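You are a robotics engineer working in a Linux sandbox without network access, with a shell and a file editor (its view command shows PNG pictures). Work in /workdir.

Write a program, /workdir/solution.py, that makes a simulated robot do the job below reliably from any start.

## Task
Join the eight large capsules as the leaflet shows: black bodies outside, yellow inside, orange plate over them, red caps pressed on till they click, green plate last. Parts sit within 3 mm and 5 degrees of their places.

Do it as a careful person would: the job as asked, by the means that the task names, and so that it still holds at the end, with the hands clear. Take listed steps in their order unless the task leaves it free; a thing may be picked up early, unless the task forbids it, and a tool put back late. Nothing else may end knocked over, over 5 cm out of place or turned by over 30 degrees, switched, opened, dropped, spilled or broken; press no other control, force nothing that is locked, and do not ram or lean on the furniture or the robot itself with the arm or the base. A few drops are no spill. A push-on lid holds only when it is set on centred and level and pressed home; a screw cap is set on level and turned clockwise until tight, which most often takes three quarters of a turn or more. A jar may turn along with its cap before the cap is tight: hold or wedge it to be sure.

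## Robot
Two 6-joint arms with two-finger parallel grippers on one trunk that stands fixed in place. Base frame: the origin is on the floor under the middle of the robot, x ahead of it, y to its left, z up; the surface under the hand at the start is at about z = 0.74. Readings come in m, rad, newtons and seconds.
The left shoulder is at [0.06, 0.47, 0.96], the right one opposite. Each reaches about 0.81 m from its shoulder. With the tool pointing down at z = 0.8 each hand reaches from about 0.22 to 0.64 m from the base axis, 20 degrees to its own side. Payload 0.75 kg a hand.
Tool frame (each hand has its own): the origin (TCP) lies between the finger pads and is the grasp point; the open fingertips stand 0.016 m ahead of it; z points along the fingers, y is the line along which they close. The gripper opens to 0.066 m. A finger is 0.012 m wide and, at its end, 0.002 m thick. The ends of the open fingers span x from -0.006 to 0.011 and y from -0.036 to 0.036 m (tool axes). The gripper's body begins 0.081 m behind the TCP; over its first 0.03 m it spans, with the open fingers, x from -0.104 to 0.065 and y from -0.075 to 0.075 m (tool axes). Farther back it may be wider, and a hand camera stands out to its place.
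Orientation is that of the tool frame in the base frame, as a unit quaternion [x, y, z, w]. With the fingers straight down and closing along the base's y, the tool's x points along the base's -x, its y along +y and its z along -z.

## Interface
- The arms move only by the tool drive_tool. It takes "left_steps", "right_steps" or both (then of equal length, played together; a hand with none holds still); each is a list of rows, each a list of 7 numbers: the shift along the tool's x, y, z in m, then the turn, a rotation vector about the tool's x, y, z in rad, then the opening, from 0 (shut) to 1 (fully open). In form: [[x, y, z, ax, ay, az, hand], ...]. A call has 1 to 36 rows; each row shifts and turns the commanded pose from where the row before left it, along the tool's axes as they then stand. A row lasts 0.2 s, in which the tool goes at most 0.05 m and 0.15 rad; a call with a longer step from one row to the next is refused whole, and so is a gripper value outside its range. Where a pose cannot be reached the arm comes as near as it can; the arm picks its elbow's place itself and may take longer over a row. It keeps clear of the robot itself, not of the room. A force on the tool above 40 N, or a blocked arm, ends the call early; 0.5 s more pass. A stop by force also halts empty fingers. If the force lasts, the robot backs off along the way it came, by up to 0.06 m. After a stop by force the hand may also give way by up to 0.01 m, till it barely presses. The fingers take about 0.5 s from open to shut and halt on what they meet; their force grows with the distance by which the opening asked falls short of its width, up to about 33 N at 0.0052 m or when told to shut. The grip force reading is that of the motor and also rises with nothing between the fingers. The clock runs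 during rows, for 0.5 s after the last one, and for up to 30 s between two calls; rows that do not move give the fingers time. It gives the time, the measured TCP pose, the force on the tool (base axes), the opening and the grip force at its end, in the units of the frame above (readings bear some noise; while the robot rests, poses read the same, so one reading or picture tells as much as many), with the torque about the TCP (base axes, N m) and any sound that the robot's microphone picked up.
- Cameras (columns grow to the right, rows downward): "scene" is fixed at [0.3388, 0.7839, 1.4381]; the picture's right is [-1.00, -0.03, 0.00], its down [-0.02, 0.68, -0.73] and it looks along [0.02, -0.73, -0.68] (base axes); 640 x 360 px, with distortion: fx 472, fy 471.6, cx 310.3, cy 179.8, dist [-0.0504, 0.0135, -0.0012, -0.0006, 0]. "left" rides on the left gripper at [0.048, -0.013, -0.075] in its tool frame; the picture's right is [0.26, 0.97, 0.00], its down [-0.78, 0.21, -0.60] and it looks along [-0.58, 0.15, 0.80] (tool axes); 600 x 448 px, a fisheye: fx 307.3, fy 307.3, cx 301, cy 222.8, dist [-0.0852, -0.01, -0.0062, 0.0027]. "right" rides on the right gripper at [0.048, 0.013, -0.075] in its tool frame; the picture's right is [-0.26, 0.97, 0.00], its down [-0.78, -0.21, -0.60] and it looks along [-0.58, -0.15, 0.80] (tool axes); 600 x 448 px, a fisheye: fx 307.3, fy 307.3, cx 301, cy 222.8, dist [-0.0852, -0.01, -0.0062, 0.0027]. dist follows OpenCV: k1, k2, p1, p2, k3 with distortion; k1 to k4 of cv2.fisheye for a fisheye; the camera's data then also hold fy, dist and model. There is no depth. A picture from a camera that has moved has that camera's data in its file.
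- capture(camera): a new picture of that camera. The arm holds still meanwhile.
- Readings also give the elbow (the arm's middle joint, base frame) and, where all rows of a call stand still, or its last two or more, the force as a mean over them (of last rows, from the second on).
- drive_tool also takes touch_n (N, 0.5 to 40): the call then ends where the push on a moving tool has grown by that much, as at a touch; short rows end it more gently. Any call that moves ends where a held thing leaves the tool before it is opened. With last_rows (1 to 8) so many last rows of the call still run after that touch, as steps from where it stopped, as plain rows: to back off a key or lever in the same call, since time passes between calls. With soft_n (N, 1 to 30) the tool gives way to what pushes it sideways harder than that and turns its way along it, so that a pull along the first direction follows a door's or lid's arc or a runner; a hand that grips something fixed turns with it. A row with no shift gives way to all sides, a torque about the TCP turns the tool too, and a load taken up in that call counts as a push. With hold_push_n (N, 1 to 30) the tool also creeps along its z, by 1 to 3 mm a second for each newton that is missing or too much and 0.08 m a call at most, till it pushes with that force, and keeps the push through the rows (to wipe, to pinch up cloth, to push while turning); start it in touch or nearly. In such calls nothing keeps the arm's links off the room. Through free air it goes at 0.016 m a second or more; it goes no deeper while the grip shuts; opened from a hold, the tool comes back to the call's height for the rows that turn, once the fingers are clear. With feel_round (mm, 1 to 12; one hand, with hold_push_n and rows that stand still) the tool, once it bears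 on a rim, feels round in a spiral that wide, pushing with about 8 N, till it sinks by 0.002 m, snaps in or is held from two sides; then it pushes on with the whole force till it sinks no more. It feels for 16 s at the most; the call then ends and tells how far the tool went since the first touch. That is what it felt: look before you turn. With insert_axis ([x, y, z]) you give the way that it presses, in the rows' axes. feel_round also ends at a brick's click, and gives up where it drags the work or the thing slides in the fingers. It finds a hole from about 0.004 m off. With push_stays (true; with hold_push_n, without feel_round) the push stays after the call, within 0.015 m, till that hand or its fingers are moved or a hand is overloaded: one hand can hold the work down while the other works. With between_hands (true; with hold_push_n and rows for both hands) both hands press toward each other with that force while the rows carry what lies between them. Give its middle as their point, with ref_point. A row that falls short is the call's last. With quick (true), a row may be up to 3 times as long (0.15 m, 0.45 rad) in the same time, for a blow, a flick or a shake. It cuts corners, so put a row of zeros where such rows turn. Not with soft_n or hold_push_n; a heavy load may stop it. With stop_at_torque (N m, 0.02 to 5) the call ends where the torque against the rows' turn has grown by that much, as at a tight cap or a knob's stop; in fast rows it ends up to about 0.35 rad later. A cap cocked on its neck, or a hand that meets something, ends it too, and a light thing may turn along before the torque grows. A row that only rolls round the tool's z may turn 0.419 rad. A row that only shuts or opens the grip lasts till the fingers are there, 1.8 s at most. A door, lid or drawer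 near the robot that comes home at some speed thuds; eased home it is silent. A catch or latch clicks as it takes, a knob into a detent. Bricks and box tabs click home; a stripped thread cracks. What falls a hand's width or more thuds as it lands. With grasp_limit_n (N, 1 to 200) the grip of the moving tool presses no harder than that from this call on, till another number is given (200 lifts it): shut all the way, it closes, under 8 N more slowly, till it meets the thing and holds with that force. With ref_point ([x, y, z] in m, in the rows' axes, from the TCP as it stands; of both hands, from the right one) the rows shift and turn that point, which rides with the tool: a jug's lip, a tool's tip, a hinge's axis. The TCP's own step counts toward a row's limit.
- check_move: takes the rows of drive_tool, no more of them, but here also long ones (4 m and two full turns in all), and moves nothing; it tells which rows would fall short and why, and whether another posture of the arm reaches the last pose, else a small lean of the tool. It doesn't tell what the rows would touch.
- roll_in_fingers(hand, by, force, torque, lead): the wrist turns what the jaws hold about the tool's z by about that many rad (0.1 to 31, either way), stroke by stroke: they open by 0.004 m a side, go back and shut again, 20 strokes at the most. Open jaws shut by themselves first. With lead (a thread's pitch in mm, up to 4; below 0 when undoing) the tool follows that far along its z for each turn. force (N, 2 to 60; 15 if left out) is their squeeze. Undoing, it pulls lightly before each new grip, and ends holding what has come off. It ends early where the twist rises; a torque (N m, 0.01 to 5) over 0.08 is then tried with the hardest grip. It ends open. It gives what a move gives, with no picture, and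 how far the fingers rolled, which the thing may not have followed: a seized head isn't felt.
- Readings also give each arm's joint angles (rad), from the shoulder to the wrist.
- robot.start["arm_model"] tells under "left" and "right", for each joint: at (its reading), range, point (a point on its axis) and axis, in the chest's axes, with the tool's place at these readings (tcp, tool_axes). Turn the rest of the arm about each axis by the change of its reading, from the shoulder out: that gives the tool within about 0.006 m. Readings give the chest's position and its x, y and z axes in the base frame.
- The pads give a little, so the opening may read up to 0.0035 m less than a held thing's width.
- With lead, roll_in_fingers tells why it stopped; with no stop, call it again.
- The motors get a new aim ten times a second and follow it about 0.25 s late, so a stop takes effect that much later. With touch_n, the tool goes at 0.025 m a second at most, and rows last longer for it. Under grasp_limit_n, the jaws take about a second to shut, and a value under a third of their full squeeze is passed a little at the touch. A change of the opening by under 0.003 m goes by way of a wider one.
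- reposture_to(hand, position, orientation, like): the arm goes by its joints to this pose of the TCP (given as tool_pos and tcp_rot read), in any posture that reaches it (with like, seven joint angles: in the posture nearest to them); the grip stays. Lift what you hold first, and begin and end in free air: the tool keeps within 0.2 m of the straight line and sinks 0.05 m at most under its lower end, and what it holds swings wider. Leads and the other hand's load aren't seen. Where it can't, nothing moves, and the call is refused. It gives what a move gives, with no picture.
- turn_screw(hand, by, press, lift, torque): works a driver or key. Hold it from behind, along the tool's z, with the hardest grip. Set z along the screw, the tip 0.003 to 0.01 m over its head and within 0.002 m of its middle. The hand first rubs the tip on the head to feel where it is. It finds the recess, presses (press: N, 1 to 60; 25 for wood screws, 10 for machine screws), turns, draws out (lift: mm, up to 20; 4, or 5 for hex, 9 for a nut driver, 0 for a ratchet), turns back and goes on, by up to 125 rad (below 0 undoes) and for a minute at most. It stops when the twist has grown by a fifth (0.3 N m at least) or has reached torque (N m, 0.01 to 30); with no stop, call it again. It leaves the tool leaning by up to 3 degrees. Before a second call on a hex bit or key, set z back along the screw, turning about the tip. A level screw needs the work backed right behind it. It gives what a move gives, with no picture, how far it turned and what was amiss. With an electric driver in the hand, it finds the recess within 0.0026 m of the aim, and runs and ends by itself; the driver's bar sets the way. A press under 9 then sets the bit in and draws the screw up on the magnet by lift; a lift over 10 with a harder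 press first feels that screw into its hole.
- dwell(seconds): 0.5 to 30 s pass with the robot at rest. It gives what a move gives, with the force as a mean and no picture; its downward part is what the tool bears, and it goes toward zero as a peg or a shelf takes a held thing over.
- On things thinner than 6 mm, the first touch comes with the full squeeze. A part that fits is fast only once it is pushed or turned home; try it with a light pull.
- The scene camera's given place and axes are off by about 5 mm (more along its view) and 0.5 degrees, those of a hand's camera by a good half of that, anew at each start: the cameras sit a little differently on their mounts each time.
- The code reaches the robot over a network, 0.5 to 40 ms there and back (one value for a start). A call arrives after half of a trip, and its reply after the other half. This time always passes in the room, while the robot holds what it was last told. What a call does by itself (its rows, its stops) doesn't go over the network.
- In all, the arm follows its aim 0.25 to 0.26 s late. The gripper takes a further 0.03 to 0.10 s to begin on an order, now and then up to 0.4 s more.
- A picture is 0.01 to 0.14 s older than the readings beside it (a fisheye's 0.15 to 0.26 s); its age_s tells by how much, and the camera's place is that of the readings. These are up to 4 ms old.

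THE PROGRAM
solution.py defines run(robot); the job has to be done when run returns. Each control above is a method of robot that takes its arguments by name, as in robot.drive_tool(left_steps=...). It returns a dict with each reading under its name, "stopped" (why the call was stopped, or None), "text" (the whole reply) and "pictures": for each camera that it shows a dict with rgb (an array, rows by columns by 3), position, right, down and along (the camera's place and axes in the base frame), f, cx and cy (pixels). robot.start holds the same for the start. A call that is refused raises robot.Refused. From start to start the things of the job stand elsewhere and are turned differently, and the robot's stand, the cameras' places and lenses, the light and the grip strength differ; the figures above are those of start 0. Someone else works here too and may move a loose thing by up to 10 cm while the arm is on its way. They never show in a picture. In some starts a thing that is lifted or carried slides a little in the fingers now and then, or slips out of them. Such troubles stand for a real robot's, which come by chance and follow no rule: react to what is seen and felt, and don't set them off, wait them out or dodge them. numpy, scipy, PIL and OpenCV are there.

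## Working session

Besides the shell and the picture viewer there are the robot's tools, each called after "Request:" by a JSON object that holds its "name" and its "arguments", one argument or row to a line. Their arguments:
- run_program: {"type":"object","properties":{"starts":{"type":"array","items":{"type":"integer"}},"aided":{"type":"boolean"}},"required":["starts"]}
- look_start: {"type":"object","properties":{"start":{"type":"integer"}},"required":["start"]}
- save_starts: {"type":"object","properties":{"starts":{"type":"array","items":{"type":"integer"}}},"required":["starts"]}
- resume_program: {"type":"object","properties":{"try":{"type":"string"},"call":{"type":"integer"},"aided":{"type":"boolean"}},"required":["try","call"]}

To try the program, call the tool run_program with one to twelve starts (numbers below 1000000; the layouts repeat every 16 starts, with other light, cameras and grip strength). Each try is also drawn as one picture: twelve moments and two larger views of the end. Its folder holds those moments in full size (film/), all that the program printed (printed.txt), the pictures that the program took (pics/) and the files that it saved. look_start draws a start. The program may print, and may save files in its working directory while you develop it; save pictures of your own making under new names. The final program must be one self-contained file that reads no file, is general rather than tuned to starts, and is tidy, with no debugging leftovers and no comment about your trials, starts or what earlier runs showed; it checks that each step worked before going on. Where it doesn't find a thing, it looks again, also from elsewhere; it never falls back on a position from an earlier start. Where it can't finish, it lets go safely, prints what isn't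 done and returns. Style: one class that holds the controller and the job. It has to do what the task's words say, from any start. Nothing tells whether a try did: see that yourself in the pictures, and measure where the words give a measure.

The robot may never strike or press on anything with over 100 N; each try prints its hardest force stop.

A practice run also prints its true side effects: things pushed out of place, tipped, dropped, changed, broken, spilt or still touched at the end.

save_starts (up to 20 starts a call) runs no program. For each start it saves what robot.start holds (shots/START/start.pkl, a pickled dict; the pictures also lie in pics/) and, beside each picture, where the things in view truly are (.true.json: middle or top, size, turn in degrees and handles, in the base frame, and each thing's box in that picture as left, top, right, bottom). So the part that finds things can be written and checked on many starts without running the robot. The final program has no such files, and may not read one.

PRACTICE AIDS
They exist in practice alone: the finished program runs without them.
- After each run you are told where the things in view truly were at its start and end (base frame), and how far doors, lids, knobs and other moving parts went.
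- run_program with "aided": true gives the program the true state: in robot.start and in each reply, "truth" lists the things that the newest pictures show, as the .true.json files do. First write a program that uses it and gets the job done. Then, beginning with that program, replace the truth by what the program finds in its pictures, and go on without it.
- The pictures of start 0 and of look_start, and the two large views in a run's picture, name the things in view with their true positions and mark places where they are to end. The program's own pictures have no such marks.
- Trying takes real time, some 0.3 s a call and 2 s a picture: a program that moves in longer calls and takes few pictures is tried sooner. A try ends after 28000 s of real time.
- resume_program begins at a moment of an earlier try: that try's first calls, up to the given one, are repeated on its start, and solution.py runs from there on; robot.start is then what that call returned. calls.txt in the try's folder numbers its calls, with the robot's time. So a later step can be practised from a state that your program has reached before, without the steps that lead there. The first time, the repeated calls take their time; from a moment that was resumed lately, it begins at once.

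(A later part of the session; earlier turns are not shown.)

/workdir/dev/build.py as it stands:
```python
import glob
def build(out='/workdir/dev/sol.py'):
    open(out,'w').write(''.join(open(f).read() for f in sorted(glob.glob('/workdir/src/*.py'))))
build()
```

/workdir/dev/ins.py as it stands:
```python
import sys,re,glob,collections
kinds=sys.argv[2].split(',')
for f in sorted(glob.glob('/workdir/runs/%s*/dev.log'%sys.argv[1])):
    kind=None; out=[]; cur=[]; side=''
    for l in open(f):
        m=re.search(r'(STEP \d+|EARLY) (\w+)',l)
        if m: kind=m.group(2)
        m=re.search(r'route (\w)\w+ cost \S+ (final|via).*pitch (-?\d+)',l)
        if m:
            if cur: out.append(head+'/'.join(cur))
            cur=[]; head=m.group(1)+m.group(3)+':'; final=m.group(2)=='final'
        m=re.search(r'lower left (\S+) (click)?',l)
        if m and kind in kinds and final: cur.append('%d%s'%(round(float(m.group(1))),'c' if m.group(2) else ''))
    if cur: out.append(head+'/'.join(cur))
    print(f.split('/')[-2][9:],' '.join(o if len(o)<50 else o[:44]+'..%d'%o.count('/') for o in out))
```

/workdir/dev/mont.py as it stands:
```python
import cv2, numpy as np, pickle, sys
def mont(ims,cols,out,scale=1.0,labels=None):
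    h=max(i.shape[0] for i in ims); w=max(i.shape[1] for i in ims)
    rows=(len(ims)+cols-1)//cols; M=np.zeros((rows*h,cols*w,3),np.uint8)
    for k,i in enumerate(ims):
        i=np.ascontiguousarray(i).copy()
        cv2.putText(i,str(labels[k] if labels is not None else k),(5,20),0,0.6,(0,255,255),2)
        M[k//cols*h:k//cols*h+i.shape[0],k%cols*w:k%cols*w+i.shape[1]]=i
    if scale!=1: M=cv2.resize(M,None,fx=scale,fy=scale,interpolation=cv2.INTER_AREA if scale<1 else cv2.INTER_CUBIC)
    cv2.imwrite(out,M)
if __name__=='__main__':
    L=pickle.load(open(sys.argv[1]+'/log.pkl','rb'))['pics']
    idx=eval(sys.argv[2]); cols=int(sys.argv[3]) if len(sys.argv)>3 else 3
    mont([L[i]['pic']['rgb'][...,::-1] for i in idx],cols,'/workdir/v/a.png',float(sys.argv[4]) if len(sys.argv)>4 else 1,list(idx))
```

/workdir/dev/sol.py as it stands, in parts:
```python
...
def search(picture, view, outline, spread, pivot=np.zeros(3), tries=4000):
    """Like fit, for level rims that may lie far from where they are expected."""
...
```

```bash
cd /workdir; python dev/ins.py 030 yellow,black; python dev/ins.py 030 red,orange,green; grep "SETBACK\|STRAIGHT\|PRESS\|pressed\|SEARCH\|out of reach" runs/030*/dev.log | cut -c10-170
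```

```text
19 l-25:2 r-40:2 l-25:2 l-29:4/4 l-14:2 l-29:3 l-25:1
20 r-40:1 r-29:1 l-29:1 r-29:1 l-29:3 r-25:1 l-29:0
25 r-35:1 l-40:0 r-25:0 l-35:0 r-29:2 l-29:1 l45:1 l-29:1
26 l-25:1 l-25:1 l-25:1 l-29:1 l-29:2 l-40:10/13/16/5/4/5/5/5/5/4/5/5/16/5/5/5/17/5/5/5 l-35:2 l-25:2
30 l-40:0 l-35:2 l-35:1 l-29:2 r50:1 l-29:1 l-45:0 l-29:1
31 l-29:0 l-29:2 l-29:2 l-35:1 l-29:2 r-25:1 l-25:1
19 l-40:1 l-20:2 r-25:-2c r-25:-2c r-29:-2c r-40:-1c r-25:-2c r-25:11/-1c r-29:12/-2c l-25:-3c r-24:1
20 r-25:1 r-25:3 r-25:11/11/-2c r-25:-1c r-29:-2c r-35:-2c r-25:-2c r-25:-1c r-25:-2c r-35:11/-2 r-30:13/12/11
25 r-29:33/1 r-25:11/-2c r-25:-2c r-29:-3c r-35:-4 r-35:-2c r-25:-1c r-25:11/-2c r25:11/12/12/16/11/-1c r-35:0c r-30:13/1
26 l-35:1 l-25:2 l-29:11/-2c l-25:-2c l-25:-2c l15:12/12/12/-1c r-29:-2c r-35:-2c r-40:-3c l-25:10/10/-2c r-44:11/10/8
30 l-40:-1 r45:12/14/1 r-35:11/-2c l-35:-4 l-40:11/-1c r-29:12/-2c r-35:11/15/12/-2c r-40:-1c
31 l-35:2 l-35:2 r-25:10/-3 r-29:11/-2c r-40:-1c r-40:0c r-25:-1c r-25:-1c r-35:11/-2c r-40:4c r-34:12/12/12
start19/dev.log: 554   949 SETBACK do_step there is no way to take the red part
start20/dev.log: 151   289 SETBACK do_step the yellow part is not where it was seen
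start20/dev.log: 729  1182   PRESS (-14.0,54.0,794.5) tilt 0.0
start20/dev.log: 736  1190    pressed True
start25/dev.log:  93   190 SETBACK do_step the yellow part is not where it was seen
start25/dev.log: 553   957   PRESS (14.0,54.0,794.5) tilt 0.0
start25/dev.log: 568   981    pressed False P2[9, 8, 2] P4[0, -1, 7] P7[-1, -1, 10] P10[1, 0, 12] P13[-1, 0, 13]
start25/dev.log: 579  1015 SETBACK do_step the red part is not in its seat
start26/dev.log: 501   729 SETBACK do_step the black part does not go into its place
start26/dev.log: 503   731 SETBACK set_aside the black part sits badly in the hand
start30/dev.log: 403   648   PRESS (14.0,-54.0,794.5) tilt 0.0
start30/dev.log: 414   661    pressed True P2[7, 7, -1]
start30/dev.log: 708  1129 SETBACK do_step there is no way to take the red part
start30/dev.log: 741  1179 SETBACK do_step there is no way to take the red part
start30/dev.log: 744  1183 SETBACK do_step there is no way to take the red part
start30/dev.log: 745  1184 SEARCH red
start30/dev.log: 785  1307 SETBACK do_step there is no way to take the red part
start30/dev.log: 788  1311 SETBACK do_step there is no way to take the red part
start30/dev.log: 791  1314 SETBACK do_step there is no way to take the red part
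start30/dev.log: 794  1318 SETBACK do_step there is no way to take the red part
start30/dev.log: 797  1322 SETBACK do_step there is no way to take the red part
start31/dev.log: 400   662   PRESS (14.0,-54.0,794.5) tilt 0.0
start31/dev.log: 411   682    pressed True P2[2, 3, 5]
```

```bash
cd /workdir; awk '$1>=515 && $1<=625' runs/030_start25/dev.log | cut -c1-330; echo; awk '$1>=225 && $1<=300' runs/030_start26/dev.log | cut -c1-300 | head -24
```

```text
 515   898   lower left -3.0 click (0.1,0.9,17.5)-1 (-0.8,-0.0,13.1)2 (-1.2,-0.5,10.8)2 (2.0,0.6,10.5)3 (2.3,1.9,10.0)7 P2[9, 10, -2] (-1.0,0.8,10.2)-2 (0.8,0.2,8.8)2 (1.1,0.6,3.9)2 (0.7,0.2,0.5)2 P4[6, 4, 5] (-1.3,-1.5,-3.0)5
 519   902   seated true-est(-1.0,-36.0,0.5) tilt 0/0
 519   902 STEP 12 red
 521   906    look sc 4 sh 0.22 step (0.6,-0.0,0.1)
 521   906   inspect (-210.3,-25.1,750.2) lead 0.28 true-est(-1.7,1.1,-0.2) tilt 0/0
 521   906   route right cost 1.4 final pitch -35
 524   917    look sc 8 sh 0.59 step (-0.1,0.0,-0.0)
 524   917   confirm sc 0.81 moved (-1.5,0.8,0.0) true-est(-0.2,0.3,-0.2) tilt 0/0
 526   920    look sc 6 sh 0.44 step (-0.3,-0.0,-0.0)
 526   920   confirm sc 0.72 moved (-0.5,-0.2,0.0) true-est(0.2,0.5,-0.2) tilt 0/0
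 529   924   settle n 3 (-0.4,-0.6,-1.1)
 534   930    look sc 2 sh 0.15 step (-0.2,0.0,-0.0)
 534   930   hold gap 15.5 sc 19 sh 0.40 chg (-1.5,-0.2,1.4) [0.  0.1 0. ] true-est(0.7,0.1,2.1) tilt 0/0
 537   939   hold gap 15.5 sc 22 sh 0.46 chg (-0.2,0.0,-0.0) [ 0. -0.  0.] true-est(-0.3,0.1,0.8) tilt 1/0
 539   941   hold gap 15.5 sc 22 sh 0.47 chg (-0.2,-0.0,0.2) [-0.  -0.1 -0. ] true-est(-0.4,0.5,1.3) tilt 1/0
 539   941   settle n 0 (-0.5,-0.7,-1.9)
 549   952   lower left -3.7  (0.4,0.5,17.2)-0 (0.6,0.1,14.0)2 (-0.9,-1.8,5.8)1 (-0.9,-0.2,1.7)-3 (-0.9,-0.7,-0.3)-1 (-0.7,-0.6,-0.2)1 P2[-2, -4, 3] (-1.7,-0.8,-0.7)3 P4[-8, -9, 5] (-1.3,-0.9,-1.6)5 P7[-5, -8, 9] (-0.9,-1.1,-1.6)9 P10[-2, -5, 13] (-0.6,-1.4,-1.5)13 P13[0, -4, 14] (-3.1,-2.1,-3.7)14
 553   957   PRESS (14.0,54.0,794.5) tilt 0.0
 559   970   settle n 1 (-0.3,-1.1,-0.4)
 568   981    pressed False P2[9, 8, 2] P4[0, -1, 7] P7[-1, -1, 10] P10[1, 0, 12] P13[-1, 0, 13]
 571   994   is_seated False sc 0.83 true-est(-3.0,-3.0,1.5) tilt 12/0
 574  1004   is_seated False sc 0.84 true-est(-3.0,-3.0,1.5) tilt 12/0
 577  1013   is_seated False sc 0.96 true-est(-3.0,-3.0,1.5) tilt 12/0
 579  1015   is_seated False sc 0.95 true-est(-3.0,-3.0,1.5) tilt 12/0
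 579  1015 SETBACK do_step the red part is not in its seat
 580  1017 STEP 12 red
 580  1017 EARLY red (10.3,48.3,794.5)
 582  1019   inspect (10.4,49.5,794.4) lead 0.27 true-est(0.6,1.5,1.6) tilt 12/0
 582  1019   route left cost 4.8 via (-160.0,140.0,762.2) pitch 29
 584  1026   confirm sc 0.64 moved (0.0,0.0,0.0) true-est(0.6,1.5,1.6) tilt 12/0
 586  1028   confirm sc 0.38 moved (0.0,0.0,0.0) true-est(0.6,1.5,1.6) tilt 12/0
 589  1032   settle n 3 (-1.1,-0.3,-0.9)
 594  1038   hold gap 15.8 sc 11 sh 0.25 chg (-2.2,0.0,-2.1) [ 0.  -0.2 -0. ] true-est(-0.2,0.2,0.4) tilt 1/0
 596  1044   hold gap 15.8 sc 9 sh 0.19 chg (-0.0,-0.0,0.1) [ 0. -0. -0.] true-est(1.8,-0.1,0.3) tilt 1/0
 598  1046   hold gap 15.8 sc 6 sh 0.13 chg (0.1,0.1,-0.2) [ 0. -0. -0.] true-est(1.1,0.0,0.4) tilt 2/1
 598  1046   settle n 0 (1.1,-0.4,-1.7)
 599  1047   lower left 1.2  (2.9,-2.0,3.4)-1 (-1.0,0.0,1.2)2
 604  1056   inspect (-159.9,139.4,762.2) lead 0.27 true-est(-0.1,0.6,-0.2) tilt 0/0
 604  1056   route right cost 1.5 final pitch -35
 607  1070   confirm sc 0.82 moved (0.2,-0.1,0.0) true-est(-0.3,0.6,-0.2) tilt 0/0
 609  1072    look sc 1 sh 0.04 step (0.0,-0.0,0.0)
 609  1072   confirm sc 0.78 moved (1.0,-0.6,0.0) true-est(-1.3,1.2,-0.2) tilt 0/0
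 611  1075   settle n 2 (0.8,-0.2,-0.9)
 616  1081   hold gap 15.7 sc 21 sh 0.44 chg (-0.6,-0.0,0.3) [-0.  -0.1 -0. ] true-est(-0.2,0.7,1.4) tilt 1/0
 619  1094   hold gap 15.7 sc 18 sh 0.38 chg (-0.8,-0.2,1.5) [-0.  -0.1 -0. ] true-est(-0.6,0.7,1.9) tilt 1/0
 621  1096   hold gap 15.7 sc 26 sh 0.55 chg (-0.0,-0.0,0.1) [ 0. -0.  0.] true-est(-0.5,0.2,2.1) tilt 1/0
 623  1099   settle n 2 (-0.1,-0.2,0.6)

 229   375   hold gap 13.0 sc 20 sh 0.42 chg (-0.1,-0.1,-0.6) [-0.   0.1 -0. ] true-est(0.1,-0.4,-0.5) tilt 0/0
 231   379   hold gap 13.0 sc 19 sh 0.41 chg (0.1,-0.0,-0.1) [-0.  0. -0.] true-est(-0.5,-0.2,-0.3) tilt 1/0
 233   381    look sc 10 sh 0.07 step (0.1,-0.1,-0.1)
 233   381   hold gap 13.0 sc 15 sh 0.32 chg (0.1,-0.0,-0.1) [-0. -0. -0.] true-est(-1.0,-0.5,-0.8) tilt 0/0
 238   388   settle n 5 (0.1,0.2,0.3)
 243   393   lower left 1.5  (1.5,-0.6,19.5)0 (0.3,-0.7,13.2)2 (0.4,-0.4,9.5)3 (1.2,0.4,6.0)3 (0.3,-0.5,2.3)3 (1.3,-0.5,1.5)1
 247   398   seated true-est(0.0,0.0,0.0) tilt 0/0
 247   398 STEP 6 black
 249   401   inspect (39.3,349.1,757.0) lead 1.49 true-est(-0.3,-1.1,-0.0) tilt 0/0
 249   401   route left cost 0.3 final pitch -40
 251   405   confirm sc 1.17 moved (-0.0,-0.1,0.0) true-est(-0.3,-1.0,-0.0) tilt 0/0
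 253   407   confirm sc 1.41 moved (-1.3,-0.3,0.0) true-est(1.0,-0.7,-0.0) tilt 0/0
 254   409   settle n 1 (-0.3,-1.1,-1.7)
 259   415   hold gap 12.5 sc 12 sh 0.26 chg (1.1,0.2,0.6) [ 0.  -0.1  0. ] true-est(0.2,-0.0,1.1) tilt 0/0
 262   427   hold gap 12.5 sc 2 sh 0.05 chg (1.3,-0.0,-3.6) [-0.   0.2 -0. ] true-est(0.5,0.4,-1.1) tilt 1/0
 264   429   hold gap 12.5 sc 8 sh 0.17 chg (1.0,-0.6,-1.7) [-0.1  0.2 -0.1] true-est(1.0,-0.8,-2.7) tilt 0/0
 272   440   settle n 8 (-0.0,0.9,0.2)
 276   444   lower left 10.4  (0.9,-0.5,19.3)-0 (0.9,-1.7,18.9)2 (-0.1,-0.6,11.9)4 (-0.0,-0.4,11.0)5 (0.2,-0.6,10.4)10
 278   446   hold gap 12.5 sc 17 sh 0.36 chg (-0.1,0.1,0.0) [ 0. -0.  0.] true-est(1.5,-0.4,-3.0) tilt 0/0
 280   447   hold gap 12.5 sc 17 sh 0.37 chg (-0.0,-0.0,0.0) [-0. -0. -0.] true-est(1.4,-0.4,-2.9) tilt 1/0
 283   451   settle n 3 (0.1,0.5,-0.6)
 286   455   lower left 12.7  (1.0,-0.8,18.5)-1 (1.4,-1.2,17.4)2 (0.7,-1.1,13.4)3 (1.0,-1.1,12.7)5
 288   456   hold gap 12.5 sc 18 sh 0.39 chg (0.0,-0.0,-0.1) [-0.  0. -0.] true-est(1.6,-0.2,-2.7) tilt 1/0
 290   458   hold gap 12.5 sc 13 sh 0.29 chg (0.1,-0.0,-0.1) [0. 0. 0.] true-est(1.2,-0.3,-3.4) tilt 1/0
```

```bash
cd /workdir; for s in 20 26 31; do grep -A30 "STEP 17" runs/030_start$s/dev.log | grep "lower\|is_seated" | cut -c1-330; done; awk '$1>=545 && $1<=560' runs/030_start19/dev.log | cut -c1-200; awk '$1>=700 && $1<=745' runs/030_start30/dev.log | cut -c1-200
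```

```text
 740  1195   is_seated False sc 0.00 true-est(-1.0,0.0,0.5) tilt 0/0
 779  1251   lower left 13.0  (1.4,0.6,35.1)-2 (0.6,0.2,29.9)1 (0.6,-0.2,27.1)1 (0.4,-0.4,23.5)2 (0.4,0.2,19.6)2 (0.8,1.1,15.8)2 (0.6,0.9,14.0)6 (0.8,1.0,13.8)10 P2[8, 7, 1] (0.6,0.8,13.9)1 P4[-5, -3, 8] (0.1,0.1,13.5)8 P7[-2, -1, 12] (0.2,-0.3,13.3)12 P10[1, 3, 14] (0.1,-0.6,13.2)14 P13[-3, 2, 14] (0.2,-0.9,13.0)14
 787  1261   lower left 12.3  (0.2,-0.1,15.0)-2 (0.1,0.6,13.9)6 (0.2,0.7,13.5)9 P2[0, 1, 7] (0.3,0.0,13.0)7 P4[3, 2, 9] (0.2,-0.5,13.0)9 P7[-1, 2, 7] (-0.1,-0.5,13.4)7 P10[-2, 1, 10] (-0.0,-0.8,12.5)10 P13[1, 5, 13] (-0.1,-1.2,12.3)13
 795  1272   lower left 10.8  (0.2,-0.9,14.5)-2 (0.1,-0.3,10.8)4 P2[2, 2, 6] (-0.2,-0.4,10.5)6 P4[-4, -1, 4] (-0.3,-0.9,10.5)4 P7[0, 2, 10] (-0.2,-0.9,10.6)10 P10[-3, 2, 12] (-0.1,-1.0,10.7)12 P13[2, 5, 14] (-0.5,-1.4,10.8)14
 800  1277   is_seated True sc 50 sh 0.34 true-est(0.0,0.0,-0.5) tilt 0/0
 979  1464   is_seated False sc 0.29 true-est(-1.0,1.0,0.5) tilt 0/0
1022  1530   lower left 11.4  (1.5,1.2,35.8)-2 (2.0,0.6,33.4)1 (2.0,0.6,31.7)1 (0.8,0.2,27.6)2 (0.3,-0.4,24.5)1 (0.9,0.1,18.7)4 (0.7,0.1,14.9)3 (1.0,0.3,14.1)7 P2[11, 8, 2] (0.2,-0.1,14.0)2 P4[3, 4, 6] (0.2,-1.1,13.6)6 P7[6, 7, 10] (0.1,-1.5,12.9)10 P10[0, 5, 12] (-0.8,-2.2,11.2)12 (0.1,-1.1,12.5)5 P13[0, 5, 16] (-0.4,-2.5,9.5)1
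1032  1544   lower left 9.9  (-0.7,-1.9,12.7)-2 (-0.3,-1.2,13.0)3 P2[-3, -3, 2] (-0.3,-1.4,11.4)2 (0.2,-1.1,11.4)7 P4[-1, -1, 7] (-0.5,-1.9,11.1)7 P7[-12, -7, 9] (-0.3,-2.1,10.3)9 P10[-11, -4, 12] (-0.4,-2.7,9.2)12 (-0.1,-1.4,11.4)6 P13[1, 6, 15] (-0.6,-2.7,8.5)15 (-0.2,-1.9,9.9)6
1044  1561   lower left 8.5  (-0.4,-2.5,13.1)-3 (-0.0,-2.0,13.3)5 P2[-14, -10, 3] (-0.8,-2.0,10.4)3 (0.2,-1.5,9.3)6 (0.2,-1.6,9.4)8 P4[-14, -10, 7] (-0.4,-1.8,9.1)7 P7[-13, -9, 10] (-0.3,-2.3,7.5)10 (0.1,-0.8,9.5)4 P10[-8, -3, 14] (-0.1,-2.4,7.5)14 (0.1,-0.8,9.6)5 P13[-6, 1, 16] (-0.4,-3.2,6.4)16 (-0.0,-0.9,8.5)6
1049  1566   is_seated True sc 57 sh 0.35 true-est(0.0,0.0,-0.5) tilt 0/0
 685  1104   lower left 12.3  (1.0,1.3,35.0)-1 (-0.5,0.6,29.4)2 (0.2,-0.3,26.0)2 (1.0,0.5,22.7)-1 (0.1,-0.3,18.3)2 (0.9,-0.0,15.1)1 (1.3,1.3,14.2)5 P2[6, 5, 1] (1.0,1.0,14.2)1 P4[-6, -4, 8] (0.8,0.8,14.0)8 P7[-5, -1, 11] (0.9,0.4,13.7)11 P10[0, 2, 12] (0.7,-0.5,13.1)12 P13[-1, 3, 16] (0.6,-0.8,12.3)16
 692  1114   lower left 11.7  (0.3,-0.1,13.5)-0 (0.1,0.2,14.3)6 P2[-6, -4, 3] (-0.2,-0.9,13.6)3 P4[-4, -2, 4] (0.0,-0.9,13.2)4 P7[-2, 1, 10] (0.6,-0.7,12.6)10 P10[-2, 2, 13] (0.6,-0.9,12.2)13 P13[-4, 2, 14] (0.3,-1.5,11.7)14
 702  1129   lower left 11.8  (-0.0,-0.6,12.2)-1 (0.1,-0.1,13.3)5 P2[4, 4, 4] (-0.7,-1.1,12.5)4 P4[-8, -6, 3] (-0.2,-1.2,12.2)3 P7[3, 4, 8] (0.2,-1.0,10.9)8 (-0.1,-0.5,12.9)-1 P10[-3, 2, 10] (-0.3,-1.6,11.8)10 (-0.2,-0.5,13.3)4 P13[4, 9, 11] (-0.8,-2.0,10.3)11 (-0.3,-0.5,11.8)4
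 707  1133   is_seated True sc 52 sh 0.37 true-est(0.0,0.0,-0.5) tilt 0/0
 548   938   lower left -2.5 click (0.7,1.3,19.7)-0 (0.6,-0.3,14.2)2 (0.5,-1.2,10.3)3 (-0.9,1.4,7.0)2 (0.6,0.2,3.9)2 (-0.1,1.0,-1.4)2 P2[2, 2, 6] (-0.1,-0.7,-2.5)6
 552   942   seated true-est(0.0,1.0,0.5) tilt 0/0
 552   942 STEP 14 red
 554   949   inspect (-218.9,-42.8,750.1) lead 0.27 true-est(-4.1,-3.2,-0.1) tilt 180/152
 554   949 SETBACK do_step there is no way to take the red part
 555   950 STEP 14 red
 557   954   inspect (-142.8,-207.0,762.2) lead 0.27 true-est(-80.2,161.0,-12.2) tilt 180/0
 557   954   route right cost 1.0 final pitch -25
 559   956   confirm sc 0.82 moved (-0.2,-0.0,0.0) true-est(-80.0,161.1,-12.2) tilt 180/0
 702  1121   lower left -2.0 click (0.4,0.8,17.7)-0 (0.9,0.9,16.4)2 (0.7,0.8,12.1)2 (1.1,0.9,8.2)4 (0.8,0.3,2.8)2 (0.2,0.1,0.8)2 P2[7, 7, 3] (-0.6,-1.7,-2.0)3
 706  1126   seated true-est(-1.0,-1.0,0.5) tilt 0/0
 706  1126 STEP 15 red
 708  1129   inspect (174.0,-248.5,749.3) lead 0.10 true-est(-160.0,194.5,45.7) tilt 0/116
 708  1129 SETBACK do_step there is no way to take the red part
 709  1131 STEP 15 red
 711  1137   inspect (-191.2,-333.0,750.2) lead 0.23 true-est(0.2,-0.0,-0.2) tilt 0/0
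 711  1137   route right cost 1.9 final pitch -40
 713  1143    look sc 7 sh 0.53 step (0.1,0.1,0.0)
 713  1143   confirm sc 0.95 moved (0.8,0.0,0.0) true-est(-0.6,-0.0,-0.2) tilt 0/0
 715  1145    look sc 0 sh 0.03 step (-0.1,-0.1,0.0)
 715  1145   confirm sc 0.78 moved (-0.3,-1.0,0.0) true-est(-0.3,1.0,-0.2) tilt 0/0
 717  1148   settle n 2 (1.0,0.4,-0.5)
 722  1154    look sc 2 sh 0.35 step (0.1,0.1,0.0)
 722  1154   hold gap 16.0 sc 17 sh 0.37 chg (-1.1,0.0,-0.3) [ 0.  -0.1  0. ] true-est(-0.0,0.2,0.2) tilt 1/0
 724  1159   hold gap 16.0 sc 13 sh 0.28 chg (-0.3,-0.0,0.2) [-0.  -0.1 -0. ] true-est(0.2,0.9,1.5) tilt 1/0
 726  1160   hold gap 16.0 sc 17 sh 0.37 chg (-0.3,-0.2,0.2) [-0.  -0.1 -0. ] true-est(0.5,-0.2,0.5) tilt 0/0
 730  1166   settle n 4 (0.1,-0.0,-2.4)
 735  1172   lower left -0.8 click (0.9,1.0,16.7)-2 (0.3,0.1,11.8)1 (-0.2,-0.7,8.2)1 (-0.6,-0.7,3.4)-2 (0.2,0.1,4.0)3 P2[-2, -5, 2] (-1.9,-1.8,-0.8)2
 739  1175   seated true-est(0.0,0.0,0.5) tilt 0/0
 739  1175 STEP 16 red
 741  1179   inspect (173.5,-248.3,749.3) lead 0.11 true-est(-159.5,194.3,45.7) tilt 0/116
 741  1179 SETBACK do_step there is no way to take the red part
 742  1181 STEP 16 red
 744  1183   inspect (172.2,-248.9,749.3) lead 0.12 true-est(-158.2,194.9,45.7) tilt 0/116
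 744  1183 SETBACK do_step there is no way to take the red part
 745  1184 STEP 16 red
 745  1184 SEARCH red
```

```bash
cd /workdir; python - <<'E'
import re,glob
for f in sorted(glob.glob('runs/030*/dev.log')):
    kind=None
    for l in open(f):
        m=re.search(r'STEP \d+ (\w+)',l)
        if m: kind=m.group(1)
        m=re.search(r'route (\w)\w+ cost \S+ (final|via).*pitch (-?\d+)',l)
        if m: head=m.group(1)+m.group(3); final=m.group(2)=='final'
        if 'hold gap' in l: te=re.search(r'true-est(\S+)',l); te=te.group(1) if te else ''
        if 'lower left' in l and kind=='red' and final and float(l.split()[4])<6:
            t=re.findall(r'P\d+|\([^)]*\)-?\d+',l); i=[k for k,x in enumerate(t) if x[0]=='P']
            print(f[14:16],head,te,'C' if 'click' in l else '-',' '.join(t[max((i[0] if i else len(t))-1,0):])[:150])
E
```

```text
19 r-25 (-0.5,0.5,2.7) C (0.5,-0.6,-0.6)2 P2 (-0.9,-1.0,-2.4)4
19 r-25 (0.1,0.4,1.5) C (1.0,0.4,0.9)2 P2 (0.3,-0.8,-1.5)2
19 r-29 (0.1,0.2,2.2) C (0.9,1.5,2.6)3 P2 (0.9,-0.7,-1.2)-2 P4 (-0.8,-0.5,-2.3)8
19 r-40 (-0.2,0.7,0.7) C (-0.5,-0.3,1.9)-3 P2 (0.6,-0.9,-0.9)5
19 r-25 (-0.3,0.8,2.7) C (-0.1,1.0,-1.4)2 P2 (-0.1,-0.7,-2.5)6
19 r-25 (28.1,-1.5,-19.2) C (0.6,2.8,3.3)2 P2 (-1.2,-0.9,-1.4)-4
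19 r-29 (27.9,1.8,-16.4) C (0.9,0.4,1.0)2 P2 (-1.0,-1.0,-1.7)2
19 l-25 (0.7,-0.4,2.8) C (-0.3,-0.1,1.0)2 P2 (-2.5,1.6,-2.2)2 P4 (-1.8,1.1,-3.1)4 P7 (-1.4,1.0,-3.2)6
20 r-25 (0.4,-0.2,2.6) C (1.3,0.1,2.8)0 P2 (-2.2,-0.4,-2.2)4
20 r-25 (-1.4,-37.7,-17.7) C (0.4,0.1,0.8)2 P2 (-0.9,-0.6,-1.2)4
20 r-29 (-0.4,-0.1,2.4) C (-0.7,0.3,-0.9)2 P2 (-1.2,-1.1,-2.1)4
20 r-35 (-0.7,0.1,1.0) C (0.8,-0.7,6.0)2 P2 (-2.3,-2.5,0.3)2 (1.1,0.6,1.2)2 P4 (-1.4,-0.9,-1.5)4
20 r-25 (-0.6,0.2,1.9) C (0.6,-0.2,-0.6)2 P2 (-1.2,-0.9,-2.4)2
20 r-25 (0.1,-0.3,1.5) C (0.1,-0.0,2.0)2 P2 (-1.9,-1.4,-1.1)3
20 r-25 (25.2,0.9,-14.2) C (-1.6,-1.8,-0.4)3 P2 (-1.3,-0.3,-0.8)2 P4 (-0.8,-0.9,-1.8)3
20 r-35 (-0.9,-0.3,2.6) - (0.7,1.1,5.6)2 P2 (-2.7,-1.9,-0.5)-2 P4 (-2.0,-1.7,-2.3)4 P7 (-1.4,-1.3,-2.5)10 P10 (-1.5,-1.3,-2.5)15 P13 (-1.5,-1.5,-2.5)16
25 r-25 (-195.3,-108.5,-50.1) C (1.7,0.7,0.9)2 P2 (-0.8,-0.6,-1.5)-2
25 r-25 (0.2,0.5,2.2) C (0.3,-0.7,-1.0)3 P2 (-0.9,-1.1,-2.1)4
25 r-29 (-3.4,-37.0,-19.0) C (2.3,1.9,10.0)7 P2 (-1.0,0.8,10.2)-2 (0.8,0.2,8.8)2 (1.1,0.6,3.9)2 (0.7,0.2,0.5)2 P4 (-1.3,-1.5,-3.0)5
25 r-35 (-0.4,0.5,1.3) - (-0.7,-0.6,-0.2)1 P2 (-1.7,-0.8,-0.7)3 P4 (-1.3,-0.9,-1.6)5 P7 (-0.9,-1.1,-1.6)9 P10 (-0.6,-1.4,-1.5)13 P13 (-3.1,-2.1,-3.7)14
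25 r-35 (-0.5,0.2,2.1) C (1.0,2.1,-0.4)1 P2 (0.2,0.2,-2.2)-0
25 r-25 (0.2,-0.3,2.2) C (0.5,0.0,0.2)3 P2 (-0.6,-0.3,-1.4)3
25 r-25 (-0.3,0.5,2.0) C (-0.8,-1.0,-0.1)2 P2 (-1.0,-0.4,-0.7)3 P4 (-0.4,-1.3,-1.7)4
25 r25 (-2.1,-0.9,1.0) C (0.9,0.3,0.5)4 P2 (0.5,0.4,-1.0)4
25 r-35 (-1.3,-0.7,0.1) C (1.6,1.0,6.6)2 P2 (-1.5,-0.5,2.1)-4 (0.7,2.5,3.8)2 P4 (-0.1,-0.7,-0.0)0
26 l-29 (0.2,0.0,2.6) C (1.0,-0.5,2.0)2 P2 (-1.7,0.6,-1.1)-1 P4 (-0.8,0.4,-2.5)4
26 l-25 (-0.0,-0.1,1.4) C (0.5,-0.0,-0.0)2 P2 (-0.6,0.4,-2.1)4
26 l-25 (-0.6,0.2,1.4) C (0.4,-1.3,-0.4)2 P2 (-0.1,-0.5,-1.7)1
26 l15 (-0.3,2.5,0.9) C (-0.0,-0.2,1.0)2 P2 (-0.1,-0.6,-0.7)3
26 r-29 (28.1,0.5,-16.3) C (1.3,1.7,1.9)1 P2 (-0.6,0.8,-1.5)-2
26 r-35 (-0.1,0.6,2.2) C (0.5,-1.7,0.6)3 P2 (-1.5,-0.9,-1.8)2
26 r-40 (0.2,0.2,3.4) C (0.6,-0.7,-2.0)2 P2 (-1.3,-0.7,-3.2)2
26 l-25 (24.6,3.2,-17.9) C (-0.2,-0.9,0.5)-2 P2 (-2.9,1.0,-2.3)3
30 r45 (-1.4,1.1,0.0) - (-0.4,0.3,3.6)2 P2 (-1.5,-1.7,-0.2)6 P4 (-1.1,-1.5,0.1)9 P7 (-0.5,-2.1,0.3)12 P10 (0.2,-2.7,0.5)14 P13 (0.4,-3.0,0.8)12
30 r-35 (-0.6,0.6,1.0) C (0.5,0.4,0.8)1 P2 (-0.5,-0.6,-1.9)5
30 l-35 (-0.4,0.4,3.0) - (0.5,-1.3,5.9)-0 P2 (-2.8,0.7,-0.0)-0 P4 (-1.6,0.2,-3.4)5 P7 (-1.5,0.1,-3.6)11 P10 (-1.9,0.1,-4.0)14 P13 (-2.2,0.1,-4.0)16
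30 l-40 (-3.3,-33.4,-22.8) C (-0.7,-0.0,-1.4)-4
30 r-29 (1.1,0.9,2.0) C (-0.9,-1.2,-0.4)1 P2 (-1.5,-1.2,-1.5)3
30 r-35 (-0.0,0.7,2.2) C (0.2,0.1,0.8)2 P2 (-0.6,-1.7,-2.0)3
30 r-40 (0.5,-0.2,0.5) C (0.2,0.1,4.0)3 P2 (-1.9,-1.8,-0.8)2
31 r-25 (0.6,0.3,2.4) - (1.3,0.1,3.2)1 P2 (-1.2,-2.5,-2.5)-1 P4 (-2.1,-2.5,-2.5)3 P7 (-1.6,-1.8,-2.5)8 P10 (-1.4,-1.2,-2.4)10 P13 (-1.4,-1.3,-2.6)15
31 r-29 (0.1,-36.4,-14.5) C (0.8,0.2,2.1)2 P2 (-1.2,-0.8,-2.1)2
31 r-40 (0.1,0.2,0.8) C (-0.3,-0.2,2.0)2 P2 (-1.1,-1.4,-0.7)-0
31 r-40 (-0.1,-0.5,-0.8) C (0.6,1.0,0.2)4
31 r-25 (28.4,0.9,-17.4) C (0.6,0.5,0.1)2 P2 (-1.2,-1.1,-1.3)1
31 r-25 (-0.3,0.4,1.2) C (1.6,0.7,8.9)-2 P2 (-1.3,-0.3,5.1)-2 (-0.5,-0.4,-1.2)3
31 r-35 (0.3,0.2,2.1) C (0.0,-0.7,-0.6)3 P2 (-1.3,-0.4,-1.8)3
31 r-40 (0.2,-1.2,-0.4) C (0.8,0.4,3.8)2
```

```bash
cd /workdir/dev; python lk.py 030_start26 259,262,264,262n 2 1.6 "(150,60,450,300)"; cd ..; python - <<'E'
import re,glob,collections,numpy as np
D=collections.defaultdict(list)
for f in sorted(glob.glob('runs/030*/dev.log')+glob.glob('runs/027*/dev.log')):
    kind=None; n=0
    for l in open(f):
        m=re.search(r'(STEP \d+|EARLY) (\w+)',l)
        if m: kind=m.group(2)
        if 'route' in l: n=0
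        m=re.search(r'hold gap.*true-est\((\S+)\)',l)
        if m:
            v=np.array(eval(m.group(1))); n+=1
            if np.abs(v).max()<9 and n<=3: D[kind,n].append(v)
for k in sorted(D):
    v=np.array(D[k]); print(k,len(v),'lat rms %.2f max %.1f'%(np.sqrt((v[:,:2]**2).sum(1).mean()),np.linalg.norm(v[:,:2],axis=1).max()),'z mean %.1f sd %.1f min %.1f max %.1f'%(v[:,2].mean(),v[:,2].std(),v[:,2].min(),v[:,2].max()))
E
```

```text
('black', 1) 75 lat rms 0.77 max 2.4 z mean -0.4 sd 0.9 min -2.9 max 1.4
('black', 2) 75 lat rms 0.92 max 1.8 z mean -0.7 sd 0.9 min -3.4 max 1.8
('black', 3) 75 lat rms 0.94 max 1.9 z mean -1.0 sd 1.3 min -4.2 max 1.8
('green', 1) 16 lat rms 0.63 max 1.2 z mean -0.1 sd 1.0 min -2.0 max 2.8
('green', 2) 16 lat rms 0.93 max 1.8 z mean -0.5 sd 0.7 min -1.9 max 1.2
('green', 3) 16 lat rms 0.68 max 1.4 z mean -0.4 sd 0.7 min -1.9 max 0.5
('orange', 1) 16 lat rms 0.69 max 1.3 z mean -0.1 sd 0.5 min -1.2 max 0.8
('orange', 2) 16 lat rms 0.73 max 1.3 z mean -0.2 sd 0.5 min -1.0 max 1.0
('orange', 3) 16 lat rms 0.80 max 1.7 z mean -0.1 sd 0.5 min -1.1 max 1.4
('red', 1) 137 lat rms 1.11 max 5.0 z mean 0.9 sd 1.1 min -2.7 max 3.8
('red', 2) 137 lat rms 1.08 max 3.8 z mean 0.9 sd 1.5 min -7.2 max 4.2
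('red', 3) 137 lat rms 1.00 max 4.3 z mean 1.3 sd 1.2 min -2.1 max 4.5
('yellow', 1) 69 lat rms 0.79 max 1.8 z mean -1.4 sd 1.4 min -5.1 max 3.0
('yellow', 2) 69 lat rms 0.90 max 2.1 z mean -0.8 sd 1.3 min -2.9 max 2.4
('yellow', 3) 68 lat rms 0.79 max 2.5 z mean -0.6 sd 1.2 min -2.9 max 2.4
```

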